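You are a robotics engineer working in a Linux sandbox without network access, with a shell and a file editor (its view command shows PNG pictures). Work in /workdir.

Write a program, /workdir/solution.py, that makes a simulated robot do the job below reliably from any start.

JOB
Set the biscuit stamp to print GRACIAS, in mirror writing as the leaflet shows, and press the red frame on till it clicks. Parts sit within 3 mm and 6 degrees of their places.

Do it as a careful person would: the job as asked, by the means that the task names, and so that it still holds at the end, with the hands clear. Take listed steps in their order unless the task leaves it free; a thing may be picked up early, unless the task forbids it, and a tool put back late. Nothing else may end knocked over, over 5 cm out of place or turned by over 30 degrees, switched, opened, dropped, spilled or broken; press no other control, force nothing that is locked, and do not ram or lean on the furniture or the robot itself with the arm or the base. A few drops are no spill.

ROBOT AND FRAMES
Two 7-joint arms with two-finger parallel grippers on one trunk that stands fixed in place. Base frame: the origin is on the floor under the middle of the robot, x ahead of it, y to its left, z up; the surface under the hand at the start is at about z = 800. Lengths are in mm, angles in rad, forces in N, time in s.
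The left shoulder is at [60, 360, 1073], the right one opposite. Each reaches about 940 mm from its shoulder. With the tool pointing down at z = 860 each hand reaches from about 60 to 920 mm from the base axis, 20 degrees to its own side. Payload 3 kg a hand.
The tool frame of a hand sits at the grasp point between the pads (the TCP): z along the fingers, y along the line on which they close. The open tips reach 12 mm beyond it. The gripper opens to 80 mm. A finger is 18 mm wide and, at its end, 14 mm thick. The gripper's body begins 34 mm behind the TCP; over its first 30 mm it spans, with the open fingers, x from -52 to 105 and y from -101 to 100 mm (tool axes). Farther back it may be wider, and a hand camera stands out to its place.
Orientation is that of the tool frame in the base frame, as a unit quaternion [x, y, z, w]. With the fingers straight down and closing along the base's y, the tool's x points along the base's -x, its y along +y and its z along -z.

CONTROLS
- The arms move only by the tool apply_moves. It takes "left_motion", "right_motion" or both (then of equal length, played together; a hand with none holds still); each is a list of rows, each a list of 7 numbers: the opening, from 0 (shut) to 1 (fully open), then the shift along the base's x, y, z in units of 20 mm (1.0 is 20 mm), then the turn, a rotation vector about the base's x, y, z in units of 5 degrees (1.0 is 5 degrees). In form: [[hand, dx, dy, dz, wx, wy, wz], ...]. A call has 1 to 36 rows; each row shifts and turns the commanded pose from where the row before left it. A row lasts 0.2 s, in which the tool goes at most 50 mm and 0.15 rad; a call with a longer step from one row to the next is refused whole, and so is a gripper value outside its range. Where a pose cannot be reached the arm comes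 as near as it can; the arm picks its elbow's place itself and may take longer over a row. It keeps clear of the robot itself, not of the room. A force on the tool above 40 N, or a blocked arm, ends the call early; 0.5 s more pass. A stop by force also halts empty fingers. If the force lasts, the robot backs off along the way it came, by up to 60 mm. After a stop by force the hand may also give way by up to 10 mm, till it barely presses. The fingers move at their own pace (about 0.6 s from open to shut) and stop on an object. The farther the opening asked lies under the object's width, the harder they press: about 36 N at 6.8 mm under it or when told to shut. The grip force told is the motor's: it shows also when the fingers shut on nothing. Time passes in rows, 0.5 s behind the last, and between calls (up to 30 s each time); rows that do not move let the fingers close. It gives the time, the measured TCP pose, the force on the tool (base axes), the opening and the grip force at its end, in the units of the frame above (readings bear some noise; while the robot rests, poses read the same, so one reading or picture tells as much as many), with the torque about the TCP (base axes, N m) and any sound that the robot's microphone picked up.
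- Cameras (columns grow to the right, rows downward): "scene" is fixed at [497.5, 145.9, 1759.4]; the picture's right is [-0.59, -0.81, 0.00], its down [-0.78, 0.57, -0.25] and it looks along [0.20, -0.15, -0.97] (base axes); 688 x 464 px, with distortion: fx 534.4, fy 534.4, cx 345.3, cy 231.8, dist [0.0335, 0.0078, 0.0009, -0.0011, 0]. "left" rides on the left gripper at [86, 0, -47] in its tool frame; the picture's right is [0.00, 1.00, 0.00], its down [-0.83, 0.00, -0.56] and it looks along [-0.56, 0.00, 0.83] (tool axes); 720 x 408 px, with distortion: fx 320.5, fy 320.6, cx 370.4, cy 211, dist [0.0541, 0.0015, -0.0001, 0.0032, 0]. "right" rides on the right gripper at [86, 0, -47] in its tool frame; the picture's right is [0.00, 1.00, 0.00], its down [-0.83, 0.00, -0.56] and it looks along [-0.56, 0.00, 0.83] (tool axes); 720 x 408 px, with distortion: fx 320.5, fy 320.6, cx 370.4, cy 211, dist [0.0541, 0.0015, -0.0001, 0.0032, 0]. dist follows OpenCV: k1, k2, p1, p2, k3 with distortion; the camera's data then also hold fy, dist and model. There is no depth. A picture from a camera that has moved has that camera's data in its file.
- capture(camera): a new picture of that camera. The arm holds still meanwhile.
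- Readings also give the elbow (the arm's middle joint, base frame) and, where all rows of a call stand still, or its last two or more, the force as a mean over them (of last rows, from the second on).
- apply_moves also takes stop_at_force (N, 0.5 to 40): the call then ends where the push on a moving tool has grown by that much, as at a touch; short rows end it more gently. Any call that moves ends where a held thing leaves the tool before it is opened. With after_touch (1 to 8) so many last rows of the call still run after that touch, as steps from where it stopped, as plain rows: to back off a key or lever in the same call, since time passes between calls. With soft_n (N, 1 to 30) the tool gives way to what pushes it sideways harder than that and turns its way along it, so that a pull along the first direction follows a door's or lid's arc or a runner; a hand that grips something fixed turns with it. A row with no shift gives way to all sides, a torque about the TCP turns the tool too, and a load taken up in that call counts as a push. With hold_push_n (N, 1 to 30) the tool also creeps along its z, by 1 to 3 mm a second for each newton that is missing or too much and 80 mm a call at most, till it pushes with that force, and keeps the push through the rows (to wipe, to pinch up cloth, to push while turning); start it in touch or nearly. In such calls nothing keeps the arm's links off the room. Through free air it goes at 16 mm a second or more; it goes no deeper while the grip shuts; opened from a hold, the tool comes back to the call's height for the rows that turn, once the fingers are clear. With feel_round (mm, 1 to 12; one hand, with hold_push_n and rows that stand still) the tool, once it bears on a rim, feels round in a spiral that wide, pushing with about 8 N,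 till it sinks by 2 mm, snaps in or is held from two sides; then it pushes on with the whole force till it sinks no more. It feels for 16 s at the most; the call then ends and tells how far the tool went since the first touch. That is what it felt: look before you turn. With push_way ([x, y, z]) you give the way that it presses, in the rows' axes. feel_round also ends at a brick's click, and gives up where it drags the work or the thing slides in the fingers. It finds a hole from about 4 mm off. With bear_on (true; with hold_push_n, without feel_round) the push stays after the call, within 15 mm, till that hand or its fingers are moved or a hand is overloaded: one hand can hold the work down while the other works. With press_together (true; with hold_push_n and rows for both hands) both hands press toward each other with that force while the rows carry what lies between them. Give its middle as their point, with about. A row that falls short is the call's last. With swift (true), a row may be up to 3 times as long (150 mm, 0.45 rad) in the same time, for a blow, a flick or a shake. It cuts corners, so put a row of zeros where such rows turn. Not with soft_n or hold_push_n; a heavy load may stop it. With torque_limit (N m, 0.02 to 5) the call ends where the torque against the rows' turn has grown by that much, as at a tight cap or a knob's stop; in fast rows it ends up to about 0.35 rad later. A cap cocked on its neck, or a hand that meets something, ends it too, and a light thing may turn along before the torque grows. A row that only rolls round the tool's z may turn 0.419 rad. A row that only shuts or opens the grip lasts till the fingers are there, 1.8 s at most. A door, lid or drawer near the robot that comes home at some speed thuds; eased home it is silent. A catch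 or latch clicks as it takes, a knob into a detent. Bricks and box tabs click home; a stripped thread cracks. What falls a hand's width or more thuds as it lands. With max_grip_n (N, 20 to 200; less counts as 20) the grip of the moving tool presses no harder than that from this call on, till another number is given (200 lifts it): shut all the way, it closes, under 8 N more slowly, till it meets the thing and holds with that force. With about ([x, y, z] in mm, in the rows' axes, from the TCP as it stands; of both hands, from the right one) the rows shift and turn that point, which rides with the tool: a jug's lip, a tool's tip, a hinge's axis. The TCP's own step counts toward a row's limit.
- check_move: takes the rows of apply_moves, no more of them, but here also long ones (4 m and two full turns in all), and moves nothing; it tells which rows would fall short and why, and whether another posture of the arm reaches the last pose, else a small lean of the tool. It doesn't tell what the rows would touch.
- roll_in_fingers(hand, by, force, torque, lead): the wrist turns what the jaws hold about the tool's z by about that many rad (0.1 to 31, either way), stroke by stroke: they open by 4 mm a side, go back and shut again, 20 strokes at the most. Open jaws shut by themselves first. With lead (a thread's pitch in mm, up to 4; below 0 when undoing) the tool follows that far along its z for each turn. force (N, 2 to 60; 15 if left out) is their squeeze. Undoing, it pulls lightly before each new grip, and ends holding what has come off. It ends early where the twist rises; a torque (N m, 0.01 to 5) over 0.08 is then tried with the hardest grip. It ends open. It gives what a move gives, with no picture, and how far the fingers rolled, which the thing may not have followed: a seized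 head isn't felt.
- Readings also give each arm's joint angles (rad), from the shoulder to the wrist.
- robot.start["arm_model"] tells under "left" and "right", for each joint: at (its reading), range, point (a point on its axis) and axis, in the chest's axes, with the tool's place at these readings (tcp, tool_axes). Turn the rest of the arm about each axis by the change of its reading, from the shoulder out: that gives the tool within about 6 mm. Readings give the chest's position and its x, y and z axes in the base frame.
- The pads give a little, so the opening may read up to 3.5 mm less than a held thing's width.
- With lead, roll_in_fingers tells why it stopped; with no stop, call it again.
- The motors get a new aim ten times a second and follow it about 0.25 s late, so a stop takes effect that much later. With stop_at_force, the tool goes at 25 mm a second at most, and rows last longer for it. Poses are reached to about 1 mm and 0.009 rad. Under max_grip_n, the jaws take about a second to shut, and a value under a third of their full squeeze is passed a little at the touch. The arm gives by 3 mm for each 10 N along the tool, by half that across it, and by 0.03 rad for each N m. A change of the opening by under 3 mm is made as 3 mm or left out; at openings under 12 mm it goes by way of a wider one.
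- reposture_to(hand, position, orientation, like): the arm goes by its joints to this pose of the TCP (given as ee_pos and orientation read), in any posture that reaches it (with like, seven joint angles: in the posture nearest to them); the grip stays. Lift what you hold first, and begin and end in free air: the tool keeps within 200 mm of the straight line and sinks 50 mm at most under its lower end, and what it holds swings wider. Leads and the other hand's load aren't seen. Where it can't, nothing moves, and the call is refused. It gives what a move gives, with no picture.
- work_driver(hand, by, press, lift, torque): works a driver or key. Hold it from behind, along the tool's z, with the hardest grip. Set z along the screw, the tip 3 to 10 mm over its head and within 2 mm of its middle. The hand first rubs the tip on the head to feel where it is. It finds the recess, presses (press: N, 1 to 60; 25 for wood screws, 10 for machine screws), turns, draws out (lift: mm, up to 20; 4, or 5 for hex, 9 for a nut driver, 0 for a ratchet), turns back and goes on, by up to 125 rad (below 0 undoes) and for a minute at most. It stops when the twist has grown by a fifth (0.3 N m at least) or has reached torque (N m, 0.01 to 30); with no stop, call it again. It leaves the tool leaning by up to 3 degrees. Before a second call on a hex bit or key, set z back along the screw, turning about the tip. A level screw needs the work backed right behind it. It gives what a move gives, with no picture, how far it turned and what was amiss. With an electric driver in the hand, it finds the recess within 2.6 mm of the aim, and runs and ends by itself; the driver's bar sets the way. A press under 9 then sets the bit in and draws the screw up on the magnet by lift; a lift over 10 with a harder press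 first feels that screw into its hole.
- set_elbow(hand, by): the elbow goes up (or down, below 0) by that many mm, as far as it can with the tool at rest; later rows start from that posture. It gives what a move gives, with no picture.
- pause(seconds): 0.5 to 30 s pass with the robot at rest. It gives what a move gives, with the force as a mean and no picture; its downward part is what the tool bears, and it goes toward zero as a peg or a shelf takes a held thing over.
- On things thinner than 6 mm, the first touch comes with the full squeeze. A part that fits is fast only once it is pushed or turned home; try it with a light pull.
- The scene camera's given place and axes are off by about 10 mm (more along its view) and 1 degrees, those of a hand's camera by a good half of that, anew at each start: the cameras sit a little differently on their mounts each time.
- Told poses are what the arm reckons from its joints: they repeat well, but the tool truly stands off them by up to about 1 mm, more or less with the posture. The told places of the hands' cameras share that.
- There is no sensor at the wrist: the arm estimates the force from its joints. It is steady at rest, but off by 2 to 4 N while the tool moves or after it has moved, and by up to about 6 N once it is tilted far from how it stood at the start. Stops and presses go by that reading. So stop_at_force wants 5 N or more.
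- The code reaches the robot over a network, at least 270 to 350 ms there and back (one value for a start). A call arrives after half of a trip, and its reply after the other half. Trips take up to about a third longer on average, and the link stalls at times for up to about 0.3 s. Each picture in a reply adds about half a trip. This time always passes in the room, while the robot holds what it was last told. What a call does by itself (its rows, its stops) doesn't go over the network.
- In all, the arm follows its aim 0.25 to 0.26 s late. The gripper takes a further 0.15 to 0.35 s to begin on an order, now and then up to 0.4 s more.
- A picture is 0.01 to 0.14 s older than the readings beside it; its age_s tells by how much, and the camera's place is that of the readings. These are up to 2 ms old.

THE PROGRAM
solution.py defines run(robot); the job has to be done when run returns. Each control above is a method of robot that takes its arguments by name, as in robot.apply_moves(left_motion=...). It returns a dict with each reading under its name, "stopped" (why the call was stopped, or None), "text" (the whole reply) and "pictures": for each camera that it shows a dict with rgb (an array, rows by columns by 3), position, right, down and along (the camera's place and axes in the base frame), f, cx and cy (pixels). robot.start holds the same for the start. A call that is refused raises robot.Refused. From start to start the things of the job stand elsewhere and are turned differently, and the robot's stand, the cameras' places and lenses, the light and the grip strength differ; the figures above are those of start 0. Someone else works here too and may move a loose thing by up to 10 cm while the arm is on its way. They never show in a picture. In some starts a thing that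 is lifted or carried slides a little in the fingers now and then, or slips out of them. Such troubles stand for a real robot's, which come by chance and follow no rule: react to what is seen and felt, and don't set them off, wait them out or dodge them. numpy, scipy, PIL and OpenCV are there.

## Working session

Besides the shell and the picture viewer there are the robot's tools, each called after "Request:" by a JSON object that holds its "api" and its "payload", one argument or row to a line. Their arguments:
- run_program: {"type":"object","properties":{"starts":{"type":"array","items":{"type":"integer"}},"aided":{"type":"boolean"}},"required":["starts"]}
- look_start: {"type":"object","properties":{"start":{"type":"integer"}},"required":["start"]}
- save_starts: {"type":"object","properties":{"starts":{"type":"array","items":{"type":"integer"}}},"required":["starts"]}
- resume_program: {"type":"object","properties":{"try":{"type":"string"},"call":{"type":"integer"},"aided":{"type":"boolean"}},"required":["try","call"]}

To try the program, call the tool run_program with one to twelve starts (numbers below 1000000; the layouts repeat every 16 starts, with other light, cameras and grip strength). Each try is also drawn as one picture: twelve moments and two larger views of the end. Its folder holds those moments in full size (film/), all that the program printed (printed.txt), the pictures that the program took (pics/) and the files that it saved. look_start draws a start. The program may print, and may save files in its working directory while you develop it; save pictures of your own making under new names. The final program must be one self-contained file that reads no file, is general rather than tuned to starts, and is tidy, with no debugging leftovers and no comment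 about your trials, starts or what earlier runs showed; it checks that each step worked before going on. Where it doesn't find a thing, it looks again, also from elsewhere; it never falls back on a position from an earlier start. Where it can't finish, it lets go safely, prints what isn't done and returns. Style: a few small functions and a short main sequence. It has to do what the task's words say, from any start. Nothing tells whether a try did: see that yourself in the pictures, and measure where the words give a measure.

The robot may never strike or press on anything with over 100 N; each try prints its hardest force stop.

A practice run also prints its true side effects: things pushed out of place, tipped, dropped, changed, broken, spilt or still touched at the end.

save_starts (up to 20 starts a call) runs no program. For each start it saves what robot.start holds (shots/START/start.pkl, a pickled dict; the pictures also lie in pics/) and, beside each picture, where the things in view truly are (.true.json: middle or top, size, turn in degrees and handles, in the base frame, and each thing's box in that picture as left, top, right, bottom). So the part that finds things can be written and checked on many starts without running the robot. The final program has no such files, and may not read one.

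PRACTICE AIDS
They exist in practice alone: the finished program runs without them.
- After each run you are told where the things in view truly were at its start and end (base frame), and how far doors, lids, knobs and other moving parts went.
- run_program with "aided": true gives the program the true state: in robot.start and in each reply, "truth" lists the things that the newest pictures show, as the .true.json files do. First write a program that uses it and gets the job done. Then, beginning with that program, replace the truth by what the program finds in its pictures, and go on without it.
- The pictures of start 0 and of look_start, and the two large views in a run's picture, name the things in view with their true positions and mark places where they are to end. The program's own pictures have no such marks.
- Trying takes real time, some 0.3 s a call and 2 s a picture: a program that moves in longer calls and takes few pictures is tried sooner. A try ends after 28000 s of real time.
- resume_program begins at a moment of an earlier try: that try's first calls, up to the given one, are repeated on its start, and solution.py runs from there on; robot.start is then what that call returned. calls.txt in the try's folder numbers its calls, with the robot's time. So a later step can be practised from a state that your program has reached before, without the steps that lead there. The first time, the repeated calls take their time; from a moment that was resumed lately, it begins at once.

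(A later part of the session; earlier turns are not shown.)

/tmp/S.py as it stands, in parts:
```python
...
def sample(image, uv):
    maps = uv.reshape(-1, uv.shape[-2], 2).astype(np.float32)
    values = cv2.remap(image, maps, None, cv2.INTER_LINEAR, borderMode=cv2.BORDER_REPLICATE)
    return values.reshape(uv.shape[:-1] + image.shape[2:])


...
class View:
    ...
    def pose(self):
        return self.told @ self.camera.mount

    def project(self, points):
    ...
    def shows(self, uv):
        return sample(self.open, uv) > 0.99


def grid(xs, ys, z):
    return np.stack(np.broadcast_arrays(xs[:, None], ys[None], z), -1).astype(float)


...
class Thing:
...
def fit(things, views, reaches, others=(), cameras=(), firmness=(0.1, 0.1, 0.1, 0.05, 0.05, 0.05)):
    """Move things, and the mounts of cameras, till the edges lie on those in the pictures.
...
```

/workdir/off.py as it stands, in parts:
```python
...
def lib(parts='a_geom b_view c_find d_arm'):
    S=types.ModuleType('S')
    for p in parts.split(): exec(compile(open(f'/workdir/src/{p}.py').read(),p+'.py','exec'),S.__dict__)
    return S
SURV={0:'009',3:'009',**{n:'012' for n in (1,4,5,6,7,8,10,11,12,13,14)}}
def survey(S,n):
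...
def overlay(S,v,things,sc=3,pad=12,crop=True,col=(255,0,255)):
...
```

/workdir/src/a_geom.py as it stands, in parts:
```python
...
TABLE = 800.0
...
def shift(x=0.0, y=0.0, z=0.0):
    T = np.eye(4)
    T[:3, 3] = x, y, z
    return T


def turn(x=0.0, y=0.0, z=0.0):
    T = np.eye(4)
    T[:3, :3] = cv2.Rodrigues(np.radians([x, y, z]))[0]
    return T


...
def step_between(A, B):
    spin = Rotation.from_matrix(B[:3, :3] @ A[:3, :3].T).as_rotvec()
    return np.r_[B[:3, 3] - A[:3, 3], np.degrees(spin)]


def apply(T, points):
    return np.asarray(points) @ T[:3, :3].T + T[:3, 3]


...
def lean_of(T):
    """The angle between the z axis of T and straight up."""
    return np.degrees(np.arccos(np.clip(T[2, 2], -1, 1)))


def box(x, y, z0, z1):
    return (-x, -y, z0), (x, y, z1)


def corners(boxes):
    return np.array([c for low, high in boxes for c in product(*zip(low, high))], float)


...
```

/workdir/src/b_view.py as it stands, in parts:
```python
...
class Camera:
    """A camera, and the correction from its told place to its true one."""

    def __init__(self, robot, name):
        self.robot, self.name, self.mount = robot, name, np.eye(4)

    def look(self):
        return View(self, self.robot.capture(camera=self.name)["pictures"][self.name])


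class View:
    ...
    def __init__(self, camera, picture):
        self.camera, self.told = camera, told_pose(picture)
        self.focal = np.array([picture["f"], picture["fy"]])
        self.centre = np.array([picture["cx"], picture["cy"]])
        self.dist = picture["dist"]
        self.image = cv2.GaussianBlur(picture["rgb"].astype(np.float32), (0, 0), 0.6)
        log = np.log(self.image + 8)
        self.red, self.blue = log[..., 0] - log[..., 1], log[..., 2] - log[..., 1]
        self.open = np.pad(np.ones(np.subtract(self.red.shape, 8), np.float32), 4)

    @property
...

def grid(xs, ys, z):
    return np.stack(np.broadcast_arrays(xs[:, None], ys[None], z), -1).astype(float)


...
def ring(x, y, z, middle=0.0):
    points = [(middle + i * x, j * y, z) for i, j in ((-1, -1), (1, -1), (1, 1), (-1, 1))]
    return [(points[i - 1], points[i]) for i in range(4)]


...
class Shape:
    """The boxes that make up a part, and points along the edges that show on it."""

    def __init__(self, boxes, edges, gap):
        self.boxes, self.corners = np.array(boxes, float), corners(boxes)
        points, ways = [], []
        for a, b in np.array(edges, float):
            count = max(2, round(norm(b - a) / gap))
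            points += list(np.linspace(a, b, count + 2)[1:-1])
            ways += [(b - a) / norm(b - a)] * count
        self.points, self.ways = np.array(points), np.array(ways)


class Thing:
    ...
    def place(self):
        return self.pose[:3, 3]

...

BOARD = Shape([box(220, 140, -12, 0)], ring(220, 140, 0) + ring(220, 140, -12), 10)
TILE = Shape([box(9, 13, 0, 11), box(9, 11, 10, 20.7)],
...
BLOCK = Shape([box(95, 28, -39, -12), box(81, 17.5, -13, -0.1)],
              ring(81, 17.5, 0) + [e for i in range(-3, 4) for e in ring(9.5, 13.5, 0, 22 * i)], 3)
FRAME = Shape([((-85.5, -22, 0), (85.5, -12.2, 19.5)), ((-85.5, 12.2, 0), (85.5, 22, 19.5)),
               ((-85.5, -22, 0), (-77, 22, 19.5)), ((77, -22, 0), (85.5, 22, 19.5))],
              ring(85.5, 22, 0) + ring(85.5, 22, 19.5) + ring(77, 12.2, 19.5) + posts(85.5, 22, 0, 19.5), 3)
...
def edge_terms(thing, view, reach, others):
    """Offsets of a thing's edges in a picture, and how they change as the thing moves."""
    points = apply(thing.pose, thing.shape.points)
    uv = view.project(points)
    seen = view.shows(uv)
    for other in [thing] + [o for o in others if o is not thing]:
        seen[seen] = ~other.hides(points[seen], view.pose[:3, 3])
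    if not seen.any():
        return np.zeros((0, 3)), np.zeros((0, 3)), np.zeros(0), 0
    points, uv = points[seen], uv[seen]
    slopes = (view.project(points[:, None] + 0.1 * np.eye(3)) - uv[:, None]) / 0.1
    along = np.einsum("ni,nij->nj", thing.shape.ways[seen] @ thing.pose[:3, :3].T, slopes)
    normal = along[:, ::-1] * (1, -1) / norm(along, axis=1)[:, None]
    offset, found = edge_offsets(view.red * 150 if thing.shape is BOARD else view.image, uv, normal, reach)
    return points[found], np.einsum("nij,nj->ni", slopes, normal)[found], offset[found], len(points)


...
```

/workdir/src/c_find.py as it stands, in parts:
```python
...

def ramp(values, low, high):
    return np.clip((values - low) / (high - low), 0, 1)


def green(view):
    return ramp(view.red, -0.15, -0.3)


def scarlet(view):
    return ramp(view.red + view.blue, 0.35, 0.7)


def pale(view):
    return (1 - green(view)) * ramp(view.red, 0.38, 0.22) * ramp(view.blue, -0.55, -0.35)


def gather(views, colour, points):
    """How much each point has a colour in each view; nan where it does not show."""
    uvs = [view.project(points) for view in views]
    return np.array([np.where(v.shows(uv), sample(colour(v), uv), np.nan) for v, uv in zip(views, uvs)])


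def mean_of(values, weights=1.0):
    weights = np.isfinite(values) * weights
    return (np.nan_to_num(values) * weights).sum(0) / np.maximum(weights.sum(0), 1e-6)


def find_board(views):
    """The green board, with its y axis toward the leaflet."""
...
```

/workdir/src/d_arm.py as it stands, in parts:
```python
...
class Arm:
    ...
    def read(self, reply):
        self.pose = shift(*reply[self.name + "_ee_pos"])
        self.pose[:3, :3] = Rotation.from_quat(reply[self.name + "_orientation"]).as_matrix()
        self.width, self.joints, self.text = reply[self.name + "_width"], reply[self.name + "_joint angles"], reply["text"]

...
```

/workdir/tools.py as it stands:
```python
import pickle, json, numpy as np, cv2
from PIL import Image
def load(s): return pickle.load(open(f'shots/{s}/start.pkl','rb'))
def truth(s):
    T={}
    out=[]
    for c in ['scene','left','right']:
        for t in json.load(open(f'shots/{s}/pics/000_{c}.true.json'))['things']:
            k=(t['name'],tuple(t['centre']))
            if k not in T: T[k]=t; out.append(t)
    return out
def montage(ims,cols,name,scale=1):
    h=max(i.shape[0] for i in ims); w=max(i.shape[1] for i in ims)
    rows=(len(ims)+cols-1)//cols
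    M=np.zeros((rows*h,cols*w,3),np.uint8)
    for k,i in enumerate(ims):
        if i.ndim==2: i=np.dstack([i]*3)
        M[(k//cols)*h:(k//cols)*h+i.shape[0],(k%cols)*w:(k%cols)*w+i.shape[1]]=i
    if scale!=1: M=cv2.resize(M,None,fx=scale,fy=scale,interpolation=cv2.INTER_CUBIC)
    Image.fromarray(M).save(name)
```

View /workdir/v/a.png

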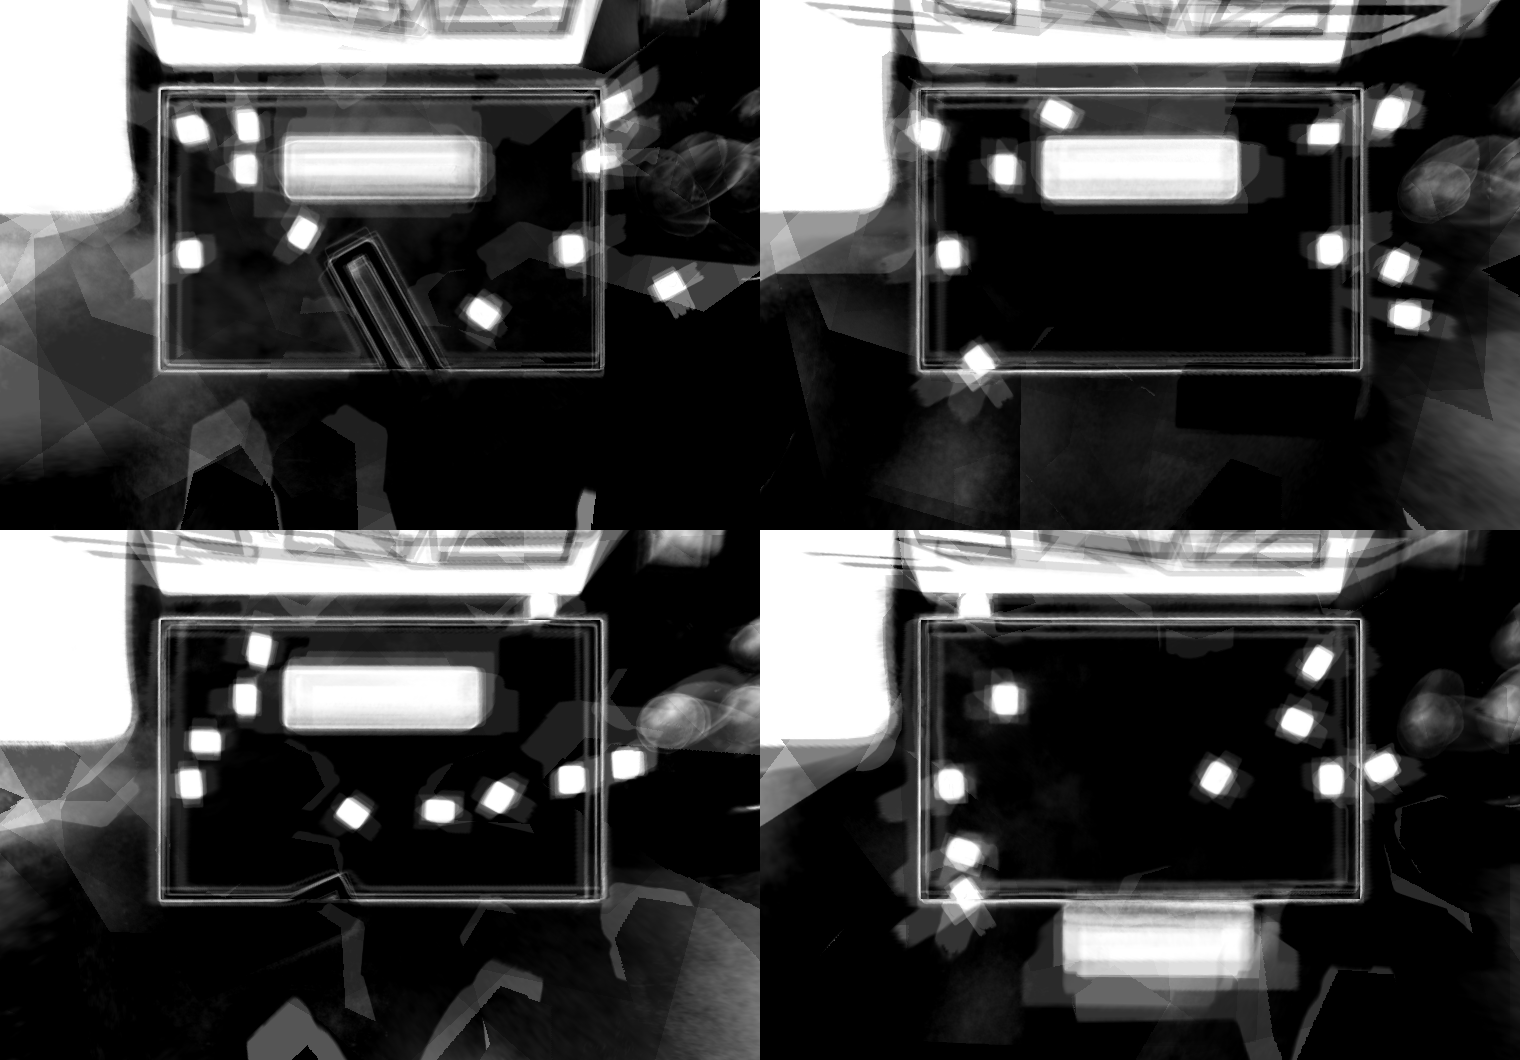

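```bash
cd /workdir && cat > t4.py <<'EOF'
from off import *
S=lib()
import matplotlib; matplotlib.use('Agg'); import matplotlib.pyplot as plt
fig,ax=plt.subplots(1,2,figsize=(14,7))
rng=np.random.default_rng(0)
for n in SURV:
    V,C,T,A=survey(S,n)
    b=S.find_board(V[1:]); S.fit([b],V,(30,20,12,6,3,2,2),cameras=C,firmness=(.01,.01,3,10,10,.01))
    cls={'board':(S.apply(b.pose,rng.uniform(-1,1,(60,3))*(200,120,0)),'g'),
         'table':(S.apply(b.pose,rng.uniform(-1,1,(30,3))*(330,40,0)+(0,-290,-12)),'brown')}
    for k,c,r in(('dough ball','orange',14),('tile','k',6),('frame','r',0),('block','b',0)):
        P=[]
        for t in T:
            if k in t['name'] and np.linalg.norm(np.subtract(t['centre'],b.place))<420:
                if k=='frame':
                    if t['tilt']==0: P.append(S.apply(S.shift(*t['centre'])@S.turn(z=t['yaw']),rng.uniform(-1,1,(20,3))*(80,2,0)+(0,17,9)))
                elif k=='block': P.append(S.apply(S.shift(*t['centre'])@S.turn(z=t['yaw']),rng.uniform(-1,1,(6,3))*(80,2,0)+(0,23,6)))
                else: P.append(t['centre']+rng.uniform(-r,r,(3,3))/1.3)
        if P: cls[k]=(np.concatenate(P),c)
    for cam in C:
        vs=[v for v in V if v.camera is cam]
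        ref=[np.nanmedian(S.gather(vs,f,cls['board'][0][None])) for f in(lambda v:v.red,lambda v:v.blue)]
        for k,(P,c) in cls.items():
            a=S.gather(vs,lambda v:v.red,P[None]).ravel(); bb=S.gather(vs,lambda v:v.blue,P[None]).ravel()
            ax[0].plot(a,bb,'.',c=c,ms=1.5); ax[1].plot(a-ref[0]-.42,bb-ref[1]-.28,'.',c=c,ms=1.5)
for a in ax: a.grid(); a.set_xlim(-.7,1.3); a.set_ylim(-1.1,.3)
plt.tight_layout(); plt.savefig('v/a.png',dpi=85)
EOF
python3 t4.py
```

```text
Traceback (most recent call last):
  File "/workdir/t4.py", line 3, in <module>
    import matplotlib; matplotlib.use('Agg'); import matplotlib.pyplot as plt
    ^^^^^^^^^^^^^^^^^
ModuleNotFoundError: No module named 'matplotlib'
```

View /workdir/v/a.png

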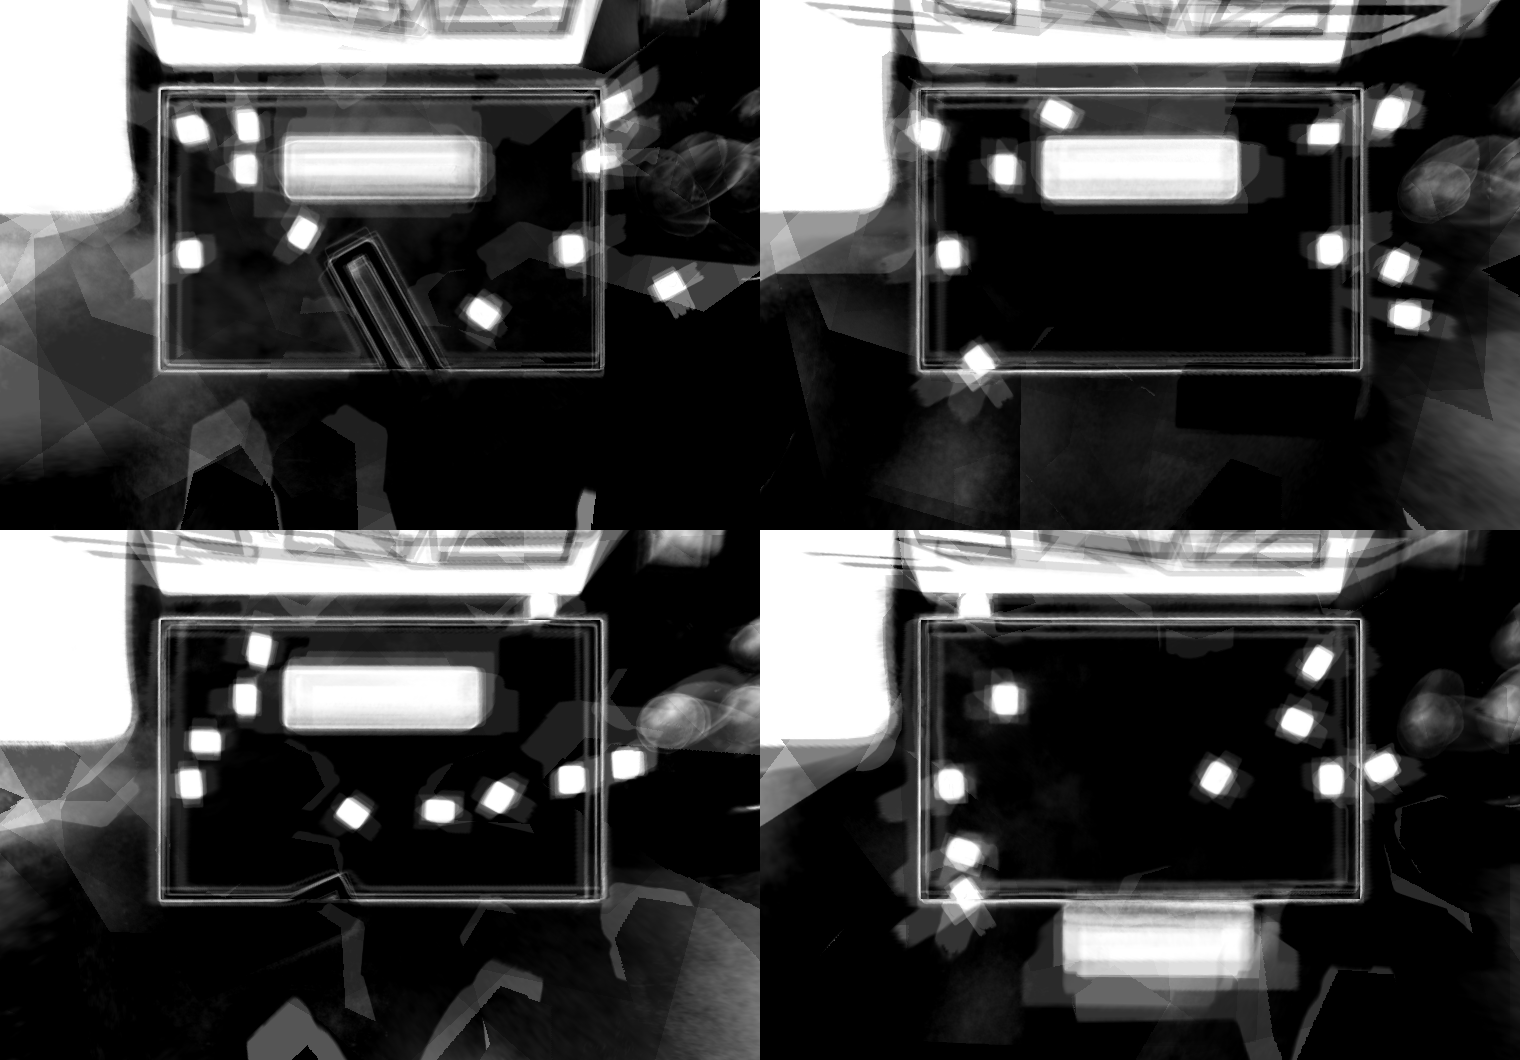

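```bash
cd /workdir && python3 - <<'EOF'
s=open('t4.py').read()
s=s.replace("import matplotlib; matplotlib.use('Agg'); import matplotlib.pyplot as plt\nfig,ax=plt.subplots(1,2,figsize=(14,7))","""IM=[np.full((420,600,3),255,np.uint8) for _ in range(2)]
COL=dict(g=(0,160,0),brown=(120,60,20),orange=(255,170,0),k=(0,0,0),r=(255,0,0),b=(0,0,255))
def plot(i,a,b,c):
    ok=np.isfinite(a); IM[i][((.3-b[ok])*300).astype(int).clip(0,419),((a[ok]+.7)*300).astype(int).clip(0,599)]=COL[c]
for im in IM:
    im[30::60]=220; im[:,30::60]=220; im[90]=150; im[:,210]=150""")
s=s.replace("ax[0].plot(a,bb,'.',c=c,ms=1.5); ax[1].plot(a-ref[0]-.42,bb-ref[1]-.28,'.',c=c,ms=1.5)","plot(0,a,bb,c); plot(1,a-ref[0]-.42,bb-ref[1]-.28,c)")
s=s[:s.index("for a in ax")]+"montage(IM,2,'v/a.png')\n"
open('t4.py','w').write(s)
EOF
python3 t4.py
```

```text
Traceback (most recent call last):
  File "/workdir/t4.py", line 21, in <module>
    elif k=='block': P.append(S.apply(S.shift(*t['centre'])@S.turn(z=t['yaw']),rng.uniform(-1,1,(6,3))*(80,2,0)+(0,23,6)))
                                                                     ~^^^^^^^
KeyError: 'yaw'
```

View /workdir/v/a.png

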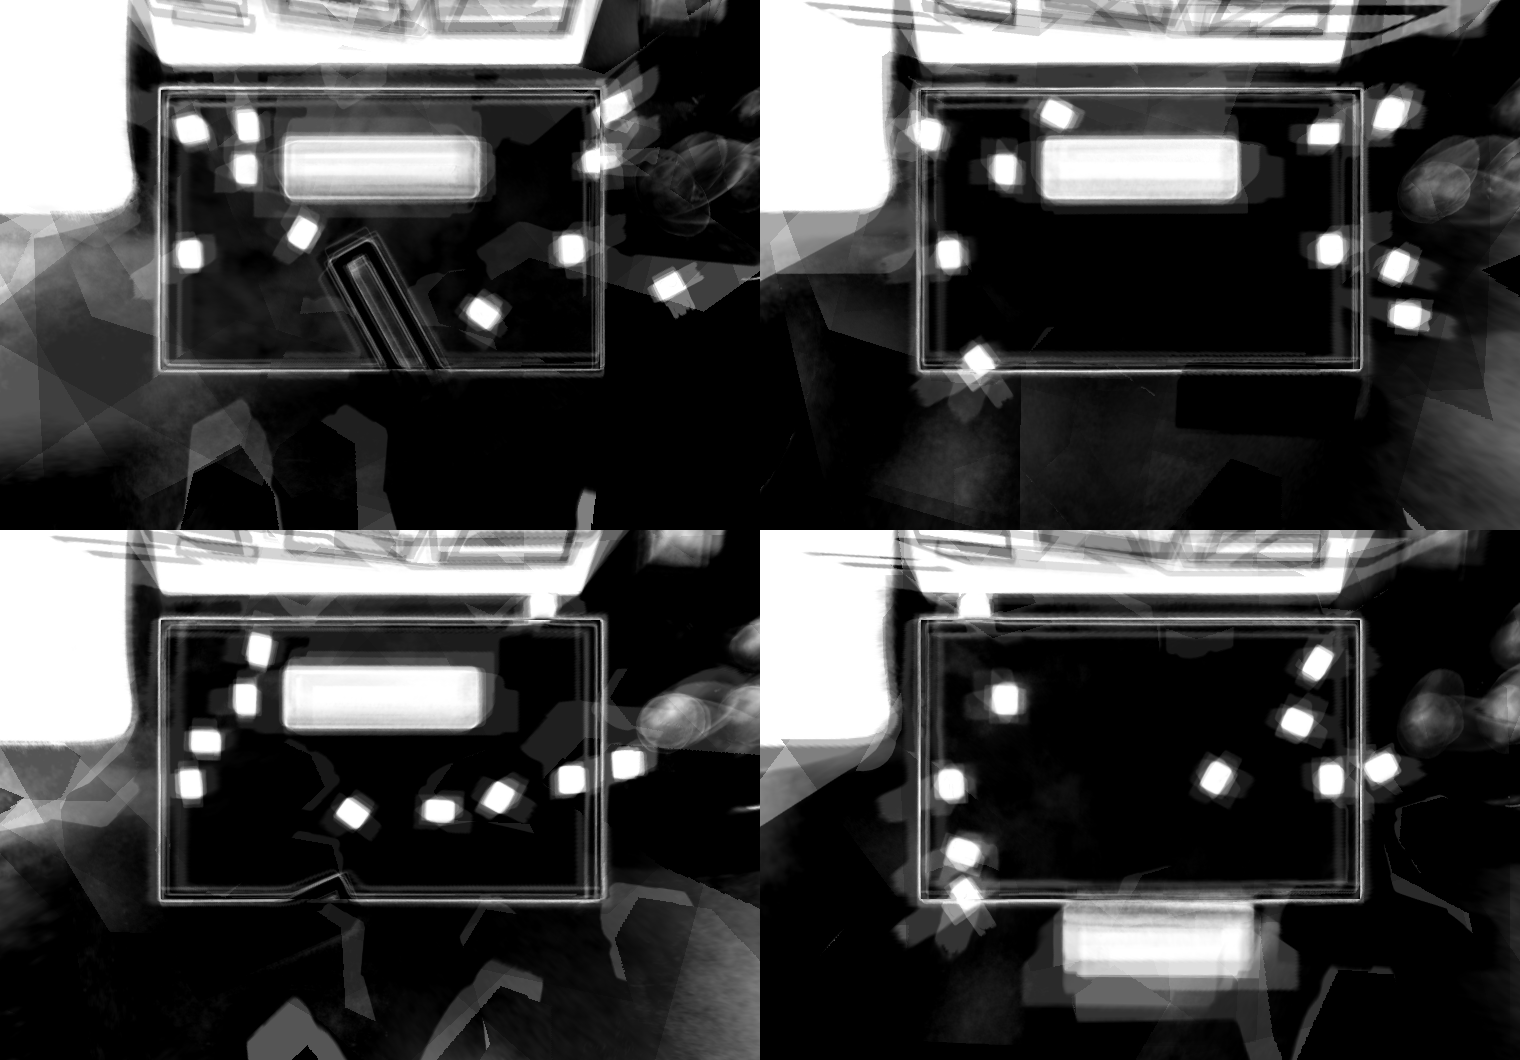

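```bash
cd /workdir && rm -f v/a.png && sed -i "s/('block','b',0)/('stamp block','b',0)/; s/k=='block'/k=='stamp block'/" t4.py && python3 t4.py
```

```text
(no output)
```

View /workdir/v/a.png

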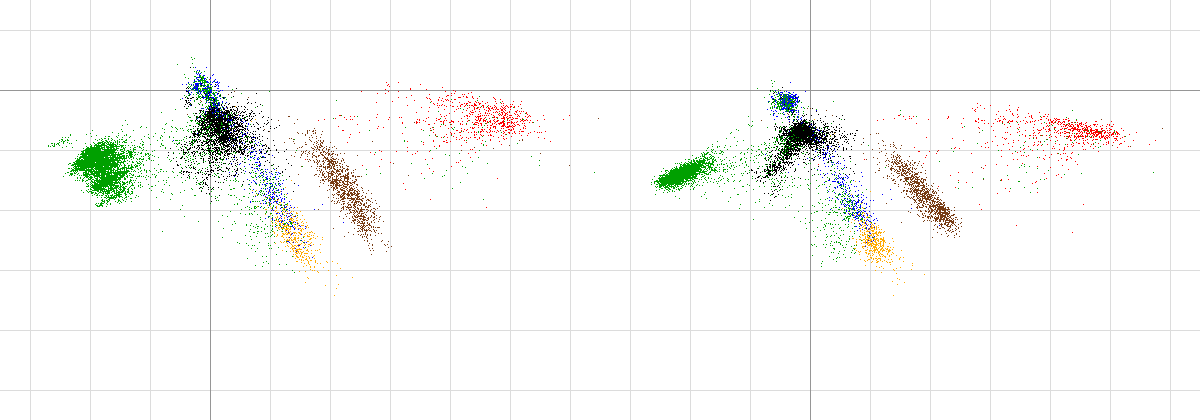

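```bash
cd /workdir && rm -f v/a.png && cat > t5.py <<'EOF'
from off import *
S=lib(); acc={}; Z=[]
G=S.grid(np.arange(-11,11.01,.2),np.arange(-13,13.01,.2),23.4)
for n in SURV:
    V,C,T,A=survey(S,n)
    b=S.find_board(V[1:]); S.fit([b],V,(30,20,12,6,3,2,2),cameras=C,firmness=(.01,.01,3,10,10,.01))
    for t in T:
        if 'tile' in t['name'] and t['tilt']==0:
            th=S.Thing(S.TILE,S.shift(*t['centre'][:2],t['foot_top_z'][0])@S.turn(z=t['yaw']))
            for v in V[1:]:
                ray=v.pose[:3,3]-th.place; d=np.linalg.norm(ray)
                if d>290 or ray[2]/d<.75: continue
                t2=S.Thing(S.TILE,th.pose)
                q=S.fit([t2],[v],(3,2,2),firmness=(.3,.3,10,10,10,.1))
                uv=v.project(S.apply(t2.pose,G))
                if q>.7 and v.shows(uv).all():
                    im=S.sample(v.image,uv).mean(2); acc.setdefault(t['name'][7],[]).append(im/np.percentile(im,80))
ims=[]
for k in 'graciSupe'.lower():
    m=np.mean(acc[k],0); print(k,len(acc[k]))
    im=cv2.resize((m.T[::-1]*230).clip(0,255).astype(np.uint8),None,fx=2,fy=2,interpolation=cv2.INTER_CUBIC); im=np.dstack([im]*3)
    for x in range(-10,11,5): im[::3,int((x+11)*10)+1]=(255,0,0)
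    for y in range(-10,11,5): im[int((13-y)*10)+1,::3]=(255,0,0)
    ims.append(im)
pickle.dump({k:np.mean(a,0) for k,a in acc.items()},open('letters.pkl','wb'))
montage(ims,5,'v/a.png')
EOF
python3 t5.py
```

```text
g 11
r 13
a 31
c 20
i 13
s 15
u 22
p 24
e 26
```

View /workdir/v/a.png

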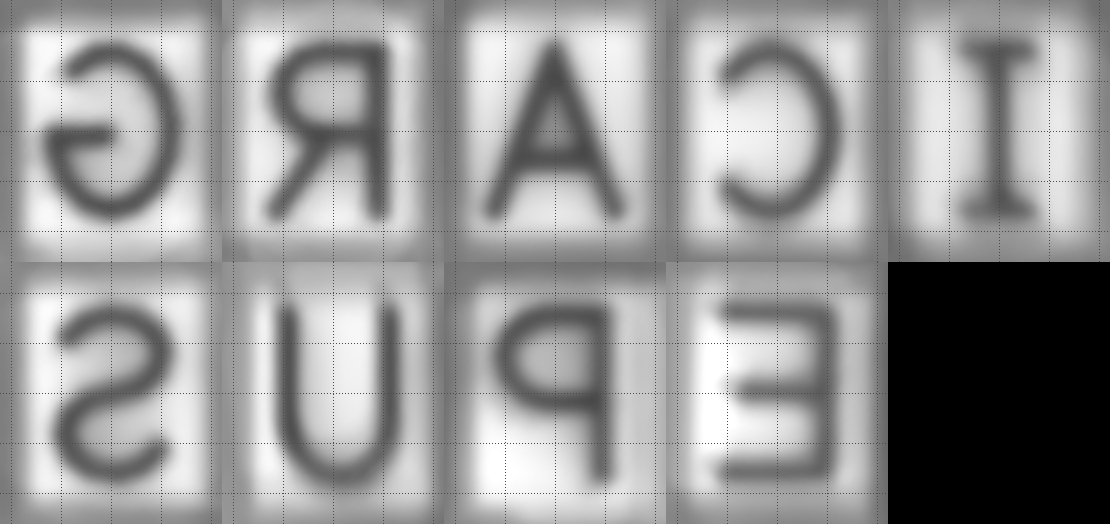

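```bash
cd /workdir && python3 - <<'EOF'
import pickle,numpy as np,cv2
L=pickle.load(open('letters.pkl','rb'))
for k in 'si':
    m=L[k].astype(np.float32); c=m[20:-20,15:-15]
    r=cv2.matchTemplate(m,c[::-1,::-1].copy(),cv2.TM_CCOEFF_NORMED); print(k,r.max(),np.unravel_index(r.argmax(),r.shape))
# centre line of the S by rows
m=L['s']
for y in (4.2,-4.2):
    row=m[:,int((y+13)*5)]; xs=np.arange(-11,11.01,.2)
    for sl in (slice(20,45),slice(65,95)): print(y,round(xs[sl][row[sl].argmin()],1),round(row[sl].min(),2))
col=m[55]; ys=np.arange(-13,13.01,.2)
for sl in (slice(15,40),slice(50,80),slice(90,115)): print(round(ys[sl][col[sl].argmin()],1))
m=L['i']; col=m[43]
for sl in (slice(15,40),slice(90,115)): print('I',round(ys[sl][col[sl].argmin()],1))
EOF
```

```text
s 0.9936347 (np.int64(23), np.int64(14))
i 0.99405134 (np.int64(19), np.int64(16))
4.2 -4.0 0.78
4.2 4.8 0.39
-4.2 -4.4 0.38
-4.2 4.6 0.78
-8.0
-0.2
7.6
I -7.8
I 8.2
```

```bash
cd /workdir && python3 - <<'EOF'
p='/workdir/src/b_view.py'; s=open(p).read()
s=s.replace('''        self.robot, self.name, self.mount = robot, name, np.eye(4)
''','''        self.robot, self.name, self.mount, self.cast = robot, name, np.eye(4), 0.0
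''').replace('"""A camera, and the correction from its told place to its true one."""','"""A camera, with the corrections for its place and its colour cast."""')
s=s.replace('''        self.red, self.blue = log[..., 0] - log[..., 1], log[..., 2] - log[..., 1]
        self.open = np.pad(np.ones(np.subtract(self.red.shape, 8), np.float32), 4)
''','''        self.blue = log[..., 2] - log[..., 1]
        self.warmth = log[..., 0] - log[..., 1] + 0.6 * self.blue
        self.open = np.pad(np.ones(np.subtract(self.blue.shape, 8), np.float32), 4)
''')
s=s.replace('''def grid(xs, ys, z):''','''def ramp(values, low, high):
    return np.clip((values - low) / (high - low), 0, 1)


def green(view):
    return ramp(view.warmth - view.camera.cast, -0.2, -0.4)


def scarlet(view):
    return ramp(view.warmth - view.camera.cast, 0.4, 0.7)


def foreign(view):
    """Neither board nor table; nan where the frame is in the way."""
    colour = (1 - green(view)) * ramp(view.warmth - view.camera.cast, 0.2, 0.1)
    return np.where(scarlet(view) > 0.3, np.nan, colour)


def pale(view):
    return foreign(view) * ramp(view.blue, -0.45, -0.3)


def grid(xs, ys, z):''')
s=s.replace('''    """The boxes that make up a part, and points along the edges that show on it."""

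    def __init__(self, boxes, edges, gap):
        self.boxes, self.corners = np.array(boxes, float), corners(boxes)''','''    """The boxes that make up a part, and points along the edges that show in the given tone."""

    def __init__(self, boxes, edges, gap, tone=lambda view: view.image):
        self.boxes, self.corners, self.tone = np.array(boxes, float), corners(boxes), tone''')
s=s.replace('''ring(220, 140, -12), 10)''','''ring(220, 140, -12), 10, lambda v: 150 * v.warmth)
LEAFLET = Shape([box(210, 163, -1, 0)], ring(210, 163, 0), 10, lambda v: 150 * v.warmth)''')
s=s.replace("view.red * 150 if thing.shape is BOARD else view.image","thing.shape.tone(view)")
open(p,'w').write(s)
p='/workdir/src/c_find.py'; s=open(p).read()
s=s[:s.index("def ramp(")]+s[s.index("def gather("):]
s+='''

def calibrate(views, cameras):
    """Find the board, and correct the cameras till all views agree on it."""
    board = find_board([view for view in views if view.camera.name != "scene"])
    fit([board], views, (30, 20, 12, 6, 3, 2, 2), cameras=cameras, firmness=(0.01, 0.01, 3, 10, 10, 0.01))
    top = apply(board.pose, grid(np.arange(-200, 200, 10), np.arange(-120, 120, 10), 0))
    for camera in cameras:
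        camera.cast = np.nanmedian(gather([v for v in views if v.camera is camera], lambda v: v.warmth, top)) + 0.53
    return board


def best_fit(shape, guesses, views, reaches, others=(), **options):
    """The best of the fits from several first guesses, and the share of its edges that agree."""
    things = [Thing(shape, T) for T in guesses]
    return max(((t, fit([t], views, reaches, others, **options)) for t in things), key=lambda pair: pair[1])


def find_leaflet(views, board):
    foot = grid(np.arange(-200, 200, 8), np.arange(1, 9, 2), 0)

    def contrast(T):
        return mean_of(gather(views, pale, apply(T, foot))).mean() - mean_of(gather(views, pale, apply(T, -foot))).mean()

    start = max((board.pose @ shift(10, y, -12) for y in range(140, 260, 4)), key=contrast)
    guesses = [start @ shift(x) @ turn(54) @ shift(0, 163) for x in (-60, -30, 0, 30, 60)]
    return best_fit(LEAFLET, guesses, views, (16, 10, 6, 3, 2, 2), [board], firmness=(0.1, 0.1, 5, 1, 1, 0.1))[0]


def table_map(views, colour, board, leaflet, z, gap):
    """A map of a colour at height z in the board's axes, blank from the leaflet on, with its points."""
    points = apply(board.pose, grid(np.arange(-460, 460, gap), np.arange(-380, 240, gap), z - board.place[2]))
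    local = apply(inv(leaflet.pose), points * (1, 1, 0) + (0, 0, TABLE))
    return mean_of(gather(views, colour, points)) * ((local[..., 2] > 0) | (abs(local[..., 0]) > 213)), points


def find_bar(colours, points, length, width):
    """The pose of the rectangle that stands out best on a map with 2 mm cells."""
    best = -1, None
    for yaw in range(0, 180, 5):
        along, across, _ = np.moveaxis(abs(apply(turn(z=-yaw), grid(*[np.arange(-110, 111, 2)] * 2, 0))), -1, 0)
        inner = (along < length / 2) & (across < width / 2)
        outer = (along < length / 2 + 12) & (across < width / 2 + 12) & ~inner
        scores = cv2.filter2D(colours, -1, inner / inner.sum() - outer / outer.sum())
        if scores.max() > best[0]:
            best = scores.max(), shift(*points[np.unravel_index(scores.argmax(), scores.shape)]) @ turn(z=yaw)
    way = points[1, 0] - points[0, 0]
    return best[1] @ turn(z=np.degrees(np.arctan2(way[1], way[0])))


def find_block(views, board, leaflet, others):
    T = find_bar(*table_map(views, foreign, board, leaflet, TABLE + 26, 2), 190, 56)
    guesses = [T @ shift(x, 0, z) @ turn(y=tilt) for x in (-3, 0, 3) for z, tilt in ((13, 0), (25, 0), (21, 5), (21, -5))]
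    return best_fit(BLOCK, guesses, views, (4, 3, 2, 2, 1.5), others)


def find_frame(views, board, leaflet, others):
    T = find_bar(*table_map(views, scarlet, board, leaflet, TABLE + 20, 2), 171, 44)
    rests = (-20, 0, 0), (-8, 0, 0), (-13, 16, 0), (-13, -16, 0), (-12, 0, 7), (-12, 0, -7)
    return best_fit(FRAME, [T @ shift(z=z) @ turn(a, b) for z, a, b in rests], views, (8, 6, 4, 3, 2, 2, 1.5), others)
'''
open(p,'w').write(s)
EOF
cat > t3.py <<'EOF'
from off import *
S=lib(); ims=[]; out={}
def yt(T): return np.round([np.degrees(np.arctan2(T[1,0],T[0,0])),S.lean_of(T)],1)
for n in SURV:
    V,C,T,A=survey(S,n); t0=time.time()
    b=S.calibrate(V,C); t1=time.time()
    lf=S.find_leaflet(V,b); t2=time.time()
    bl,q=S.find_block(V,b,lf,[]); t3=time.time()
    fr,qf=S.find_frame(V,b,lf,[bl]); t4=time.time()
    tr={t['name']:t for t in T}
    print(n,'cast',np.array([c.cast for c in C]),'leaf',S.apply(S.inv(b.pose)@lf.pose,(0,-163,0)),round(S.lean_of(lf.pose),1),np.diff([t0,t1,t2,t3,t4]).round(1))
    for nm,th,qq,c in(('stamp block',bl,q,(0,0,-19.5)),('stamp frame',fr,qf,(0,0,9.75))):
        print('    ',nm,round(qq,2),S.apply(th.pose,c)-tr[nm]['centre'],yt(th.pose),tr[nm]['yaw'],tr[nm]['tilt'])
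    out[n]=([(c.mount,c.cast) for c in C],b.pose,lf.pose,bl.pose,fr.pose)
pickle.dump(out,open('things.pkl','wb'))
EOF
python3 t3.py
```

```text
0 cast [ 0.01  0.04 -0.03] leaf [-13.74 166.76  -8.83] 52.1 [0.4 0.9 1.  0.7]
     stamp block 0.55 [ 0.34  0.55 -0.12] [-85.2   0.3] -89.0 0
     stamp frame 0.57 [-2.23 -1.44 -0.82] [37.  16.7] 37.0 17
3 cast [ 0.02  0.04 -0.02] leaf [-15.71 180.97  -8.95] 52.2 [0.4 0.9 1.1 0.8]
     stamp block 0.7 [0.59 1.86 0.93] [-89.5   0.5] -90.0 0
     stamp frame 0.68 [ 0.62 -0.11  1.29] [88.7 17.9] 88.0 18
1 cast [0.05 0.04 0.03] leaf [ -8.71 169.05  -9.2 ] 52.4 [0.3 0.8 0.9 0.7]
     stamp block 0.86 [-0.18 -0.33  0.37] [90.5  0.2] 90.0 0
     stamp frame 0.75 [-0.84  1.6  -0.85] [131.3   6.3] 131.0 6
4 cast [-0.02  0.09  0.02] leaf [ -6.08 168.49  -9.39] 52.5 [0.3 0.8 0.9 0.9]
     stamp block 0.74 [ 0.54  1.43 -0.51] [-89.5   0.2] -90.0 0
     stamp frame 0.57 [ 0.56 -0.49 -1.95] [29.3  0.4] 29.0 0
5 cast [ 0.03  0.03 -0.03] leaf [-35.4  168.68  -9.12] 52.4 [0.3 0.9 0.9 0.8]
     stamp block 0.81 [0.23 1.41 0.21] [-89.6   0.2] -90.0 0
     stamp frame 0.75 [ 0.63 -0.58 -0.78] [-85.8   0.3] 94.0 0
6 cast [0.04 0.03 0.05] leaf [ 41.25 170.39 -12.93] 54.7 [0.3 0.8 0.9 0.7]
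     stamp block 0.77 [-0.06 -0.27 -0.83] [90.7  0.1] 90.0 0
     stamp frame 0.72 [-1.55  1.75 -2.25] [-91.7   0.5] 87.0 0
7 cast [0.07 0.03 0.04] leaf [-11.97 171.88  -9.2 ] 52.6 [0.3 0.8 0.9 0.7]
     stamp block 0.68 [-0.07 -0.28  0.15] [90.1  0.2] 90.0 0
     stamp frame 0.56 [ 0.78 -1.05 -1.15] [-166.5    5.8] 14.0 6
8 cast [ 0.01  0.03 -0.01] leaf [ -5.88 168.29  -8.88] 52.1 [0.3 0.8 1.  0.7]
     stamp block 0.82 [ 0.06  1.09 -0.29] [-89.4   0.1] -90.0 0
     stamp frame 0.68 [-1.08 -1.36  0.75] [-64.8   7.9] -65.0 8
10 cast [ 0.02  0.04 -0.  ] leaf [ -6.15 167.9   -8.05] 51.9 [0.3 1.  1.  0.9]
     stamp block 0.61 [ 0.31  1.33 -2.03] [-17.4   5.8] 163.0 6
     stamp frame 0.62 [-0.92  0.44 -1.77] [42.   9.9] 43.0 9
11 cast [ 0.03  0.   -0.05] leaf [ -8.14 168.45  -8.98] 52.3 [0.4 1.  1.  1.1]
     stamp block 0.57 [-5.62 -1.26  0.3 ] [96.2  1.1] -82.0 0
     stamp frame 0.32 [-29.51   0.12  -7.54] [89.5 21.6] 90.0 0
12 cast [ 0.01  0.04 -0.02] leaf [ -6.99 168.54  -9.03] 52.3 [0.4 1.1 1.2 1. ]
     stamp block 0.65 [-1.5  -1.37  0.47] [-104.8    0.5] 76.0 0
     stamp frame 0.69 [ 0.38 -1.4   0.3 ] [-148.9    5.9] 31.0 6
13 cast [0.07 0.05 0.01] leaf [ -8.73 168.95 -10.41] 53.3 [0.3 0.9 0.6 0.7]
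     stamp block 0.23 [-233.    402.8     8.51] [99. 14.] -90.0 0
     stamp frame 0.71 [-3.86  2.36 -1.26] [-92.9   1.3] -93.0 0
14 cast [-0.    0.02 -0.03] leaf [-13.13 173.16 -16.09] 56.7 [0.3 1.  1.  0.7]
     stamp block 0.46 [ 2.33  2.6  -0.19] [-80.2   1.5] 102.0 0
     stamp frame 0.64 [-0.63  1.63  0.75] [ 1.6 13.9] -178.0 12
```

```bash
cd /workdir && rm -f v/a.png && cat >> off.py <<'EOF'
def restore(S,n):
    V,C,T,A=survey(S,n); m,b,lf,bl,fr=pickle.load(open('things.pkl','rb'))[n]
    for c,(mt,cast) in zip(C,m): c.mount,c.cast=mt,cast
    return V,C,T,A,S.Thing(S.BOARD,b),S.Thing(S.LEAFLET,lf),S.Thing(S.BLOCK,bl),S.Thing(S.FRAME,fr)
def fitw(im,w,h):
    if im.size==0: return np.zeros((h,w,3),np.uint8)
    k=min(w/im.shape[1],h/im.shape[0]); return cv2.resize(im,None,fx=k,fy=k,interpolation=cv2.INTER_AREA if k<1 else cv2.INTER_CUBIC)
EOF
cat > t6.py <<'EOF'
from off import *
S=lib()
V,C,T,A,b,lf,bl,fr=restore(S,14)
t=[t for t in T if t['name']=='stamp block'][0]
bl.pose=S.shift(*t['centre'])@S.turn(z=t['yaw'])@S.shift(z=19.5)
print(S.fit([bl],V,(2,2,1.5)),bl.place)
ims=[]
for v in V:
    t2=S.Thing(S.BLOCK,bl.pose); q=S.fit([t2],[v],(2,2,1.5),firmness=(1,1,1,3,3,1)); print(round(q,2),S.step_between(bl.pose,t2.pose))
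    ims.append(fitw(overlay(S,v,[bl],3),480,330))
montage(ims[1:10],3,'v/a.png')
EOF
python3 t6.py
```

```text
0.5596882748848743 [624.49 -41.07 849.99]
1.0 [ 0.09  2.27 -0.18 -0.02  0.03  0.1 ]
0.91 [-0.41  0.01 -0.28 -0.01  0.11  0.05]
0.88 [-0.79  1.16  0.44 -0.54  0.24 -0.41]
0.81 [-0.04 -0.25  1.54 -0.24 -0.04 -0.22]
0.6 [-0.77 -0.74  0.61  0.01 -0.32  0.61]
0.9 [ 0.2  -1.22 -0.01 -0.06 -0.23 -0.05]
0.77 [ 0.3   0.17 -1.1  -0.28  0.03 -0.61]
0.95 [ 0.28  1.21 -0.1  -0.04  0.01 -0.58]
0.76 [ 0.57 -0.07  0.81  0.32  0.13 -0.34]
0.56 [-0.14  0.88 -0.42 -0.18 -0.23 -0.1 ]
0.58 [ 1.09 -0.19 -0.38 -0.04 -0.06 -0.14]
```

View /workdir/v/a.png

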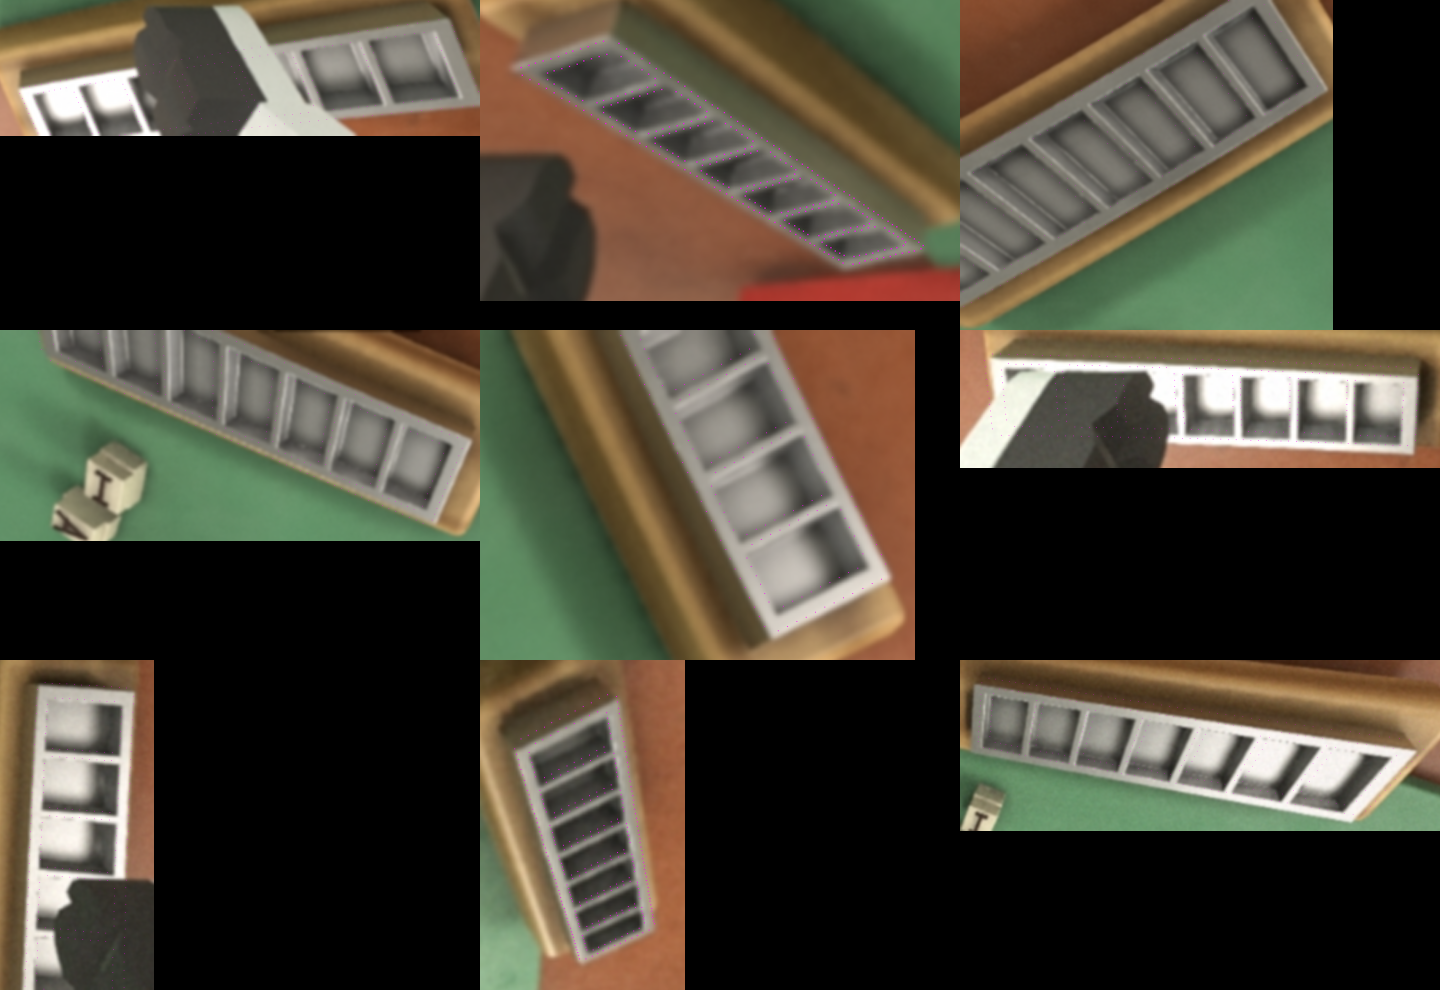

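```bash
cd /workdir && cat > t6.py <<'EOF'
from off import *
S=lib()
D={n:restore(S,n) for n in (1,4,8,10,11,14,13)}
for x,y,zt,zb in [(220,140,0,-12),(219.5,139.5,0,-12),(220.5,140.5,0,-12),(219.5,140,0,-12),(220,139.5,0,-12),(220,140,-.7,-12),(220,140,0,-11),(220,140,0,-10)]:
    sh=S.Shape([S.box(x,y,zb,zt)],S.ring(x,y,zt)+S.ring(x,y,zb),10,lambda v:150*v.warmth); Q=[];Y=[];Z=[]
    for n,(V,C,T,A,b,lf,bl,fr) in D.items():
        m=[c.mount for c in C]; t=S.Thing(sh,b.pose)
        Q.append(S.fit([t],V,(3,2,2,2),[bl,fr],cameras=C,firmness=(.01,.01,.1,10,10,.01))); Y.append((S.step_between(np.eye(4),t.pose)[5]+45)%90-45); Z.append(t.place[2])
        for c,k in zip(C,m): c.mount=k
    print(x,y,zt,zb,np.mean(Q).round(3),np.array(Q),np.array(Y),np.array(Z))
EOF
python3 t6.py
```

```text
220 140 0 -12 0.739 [0.78 0.73 0.78 0.77 0.79 0.64 0.68] [ 0.47  0.65  0.54 -0.73 -0.37 -0.29  0.83] [811.27 811.7  811.41 811.25 811.33 811.22 810.44]
219.5 139.5 0 -12 0.74 [0.77 0.74 0.78 0.76 0.8  0.63 0.69] [ 0.47  0.65  0.55 -0.72 -0.38 -0.31  0.71] [811.27 811.75 811.36 811.17 811.38 811.56 811.26]
220.5 140.5 0 -12 0.744 [0.77 0.73 0.78 0.78 0.8  0.65 0.7 ] [ 0.47  0.58  0.54 -0.73 -0.31 -0.3   0.8 ] [811.24 811.53 811.47 811.35 810.97 811.22 810.11]
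219.5 140 0 -12 0.733 [0.78 0.73 0.76 0.73 0.79 0.65 0.69] [ 0.48  0.44  0.56 -0.7  -0.39 -0.32  0.84] [811.27 811.69 810.98 810.83 811.62 811.03 811.05]
220 139.5 0 -12 0.732 [0.7  0.74 0.82 0.79 0.77 0.64 0.66] [ 0.46  0.66  0.54 -0.75 -0.35 -0.36  0.76] [811.17 811.38 811.6  811.65 811.01 811.42 810.6 ]
220 140 -0.7 -12 0.745 [0.79 0.73 0.78 0.77 0.8  0.64 0.7 ] [ 0.47  0.63  0.55 -0.72 -0.39 -0.31  0.78] [811.82 812.25 811.97 811.83 812.   811.69 810.86]
220 140 0 -11 0.746 [0.79 0.73 0.79 0.77 0.81 0.64 0.69] [ 0.47  0.67  0.56 -0.71 -0.4  -0.32  0.86] [811.07 811.53 811.19 811.06 811.3  811.01 810.4 ]
220 140 0 -10 0.76 [0.8  0.74 0.8  0.77 0.83 0.69 0.69] [ 0.47  0.68  0.58 -0.7  -0.42 -0.32  0.87] [810.83 811.35 810.97 810.93 811.16 810.55 810.28]
```

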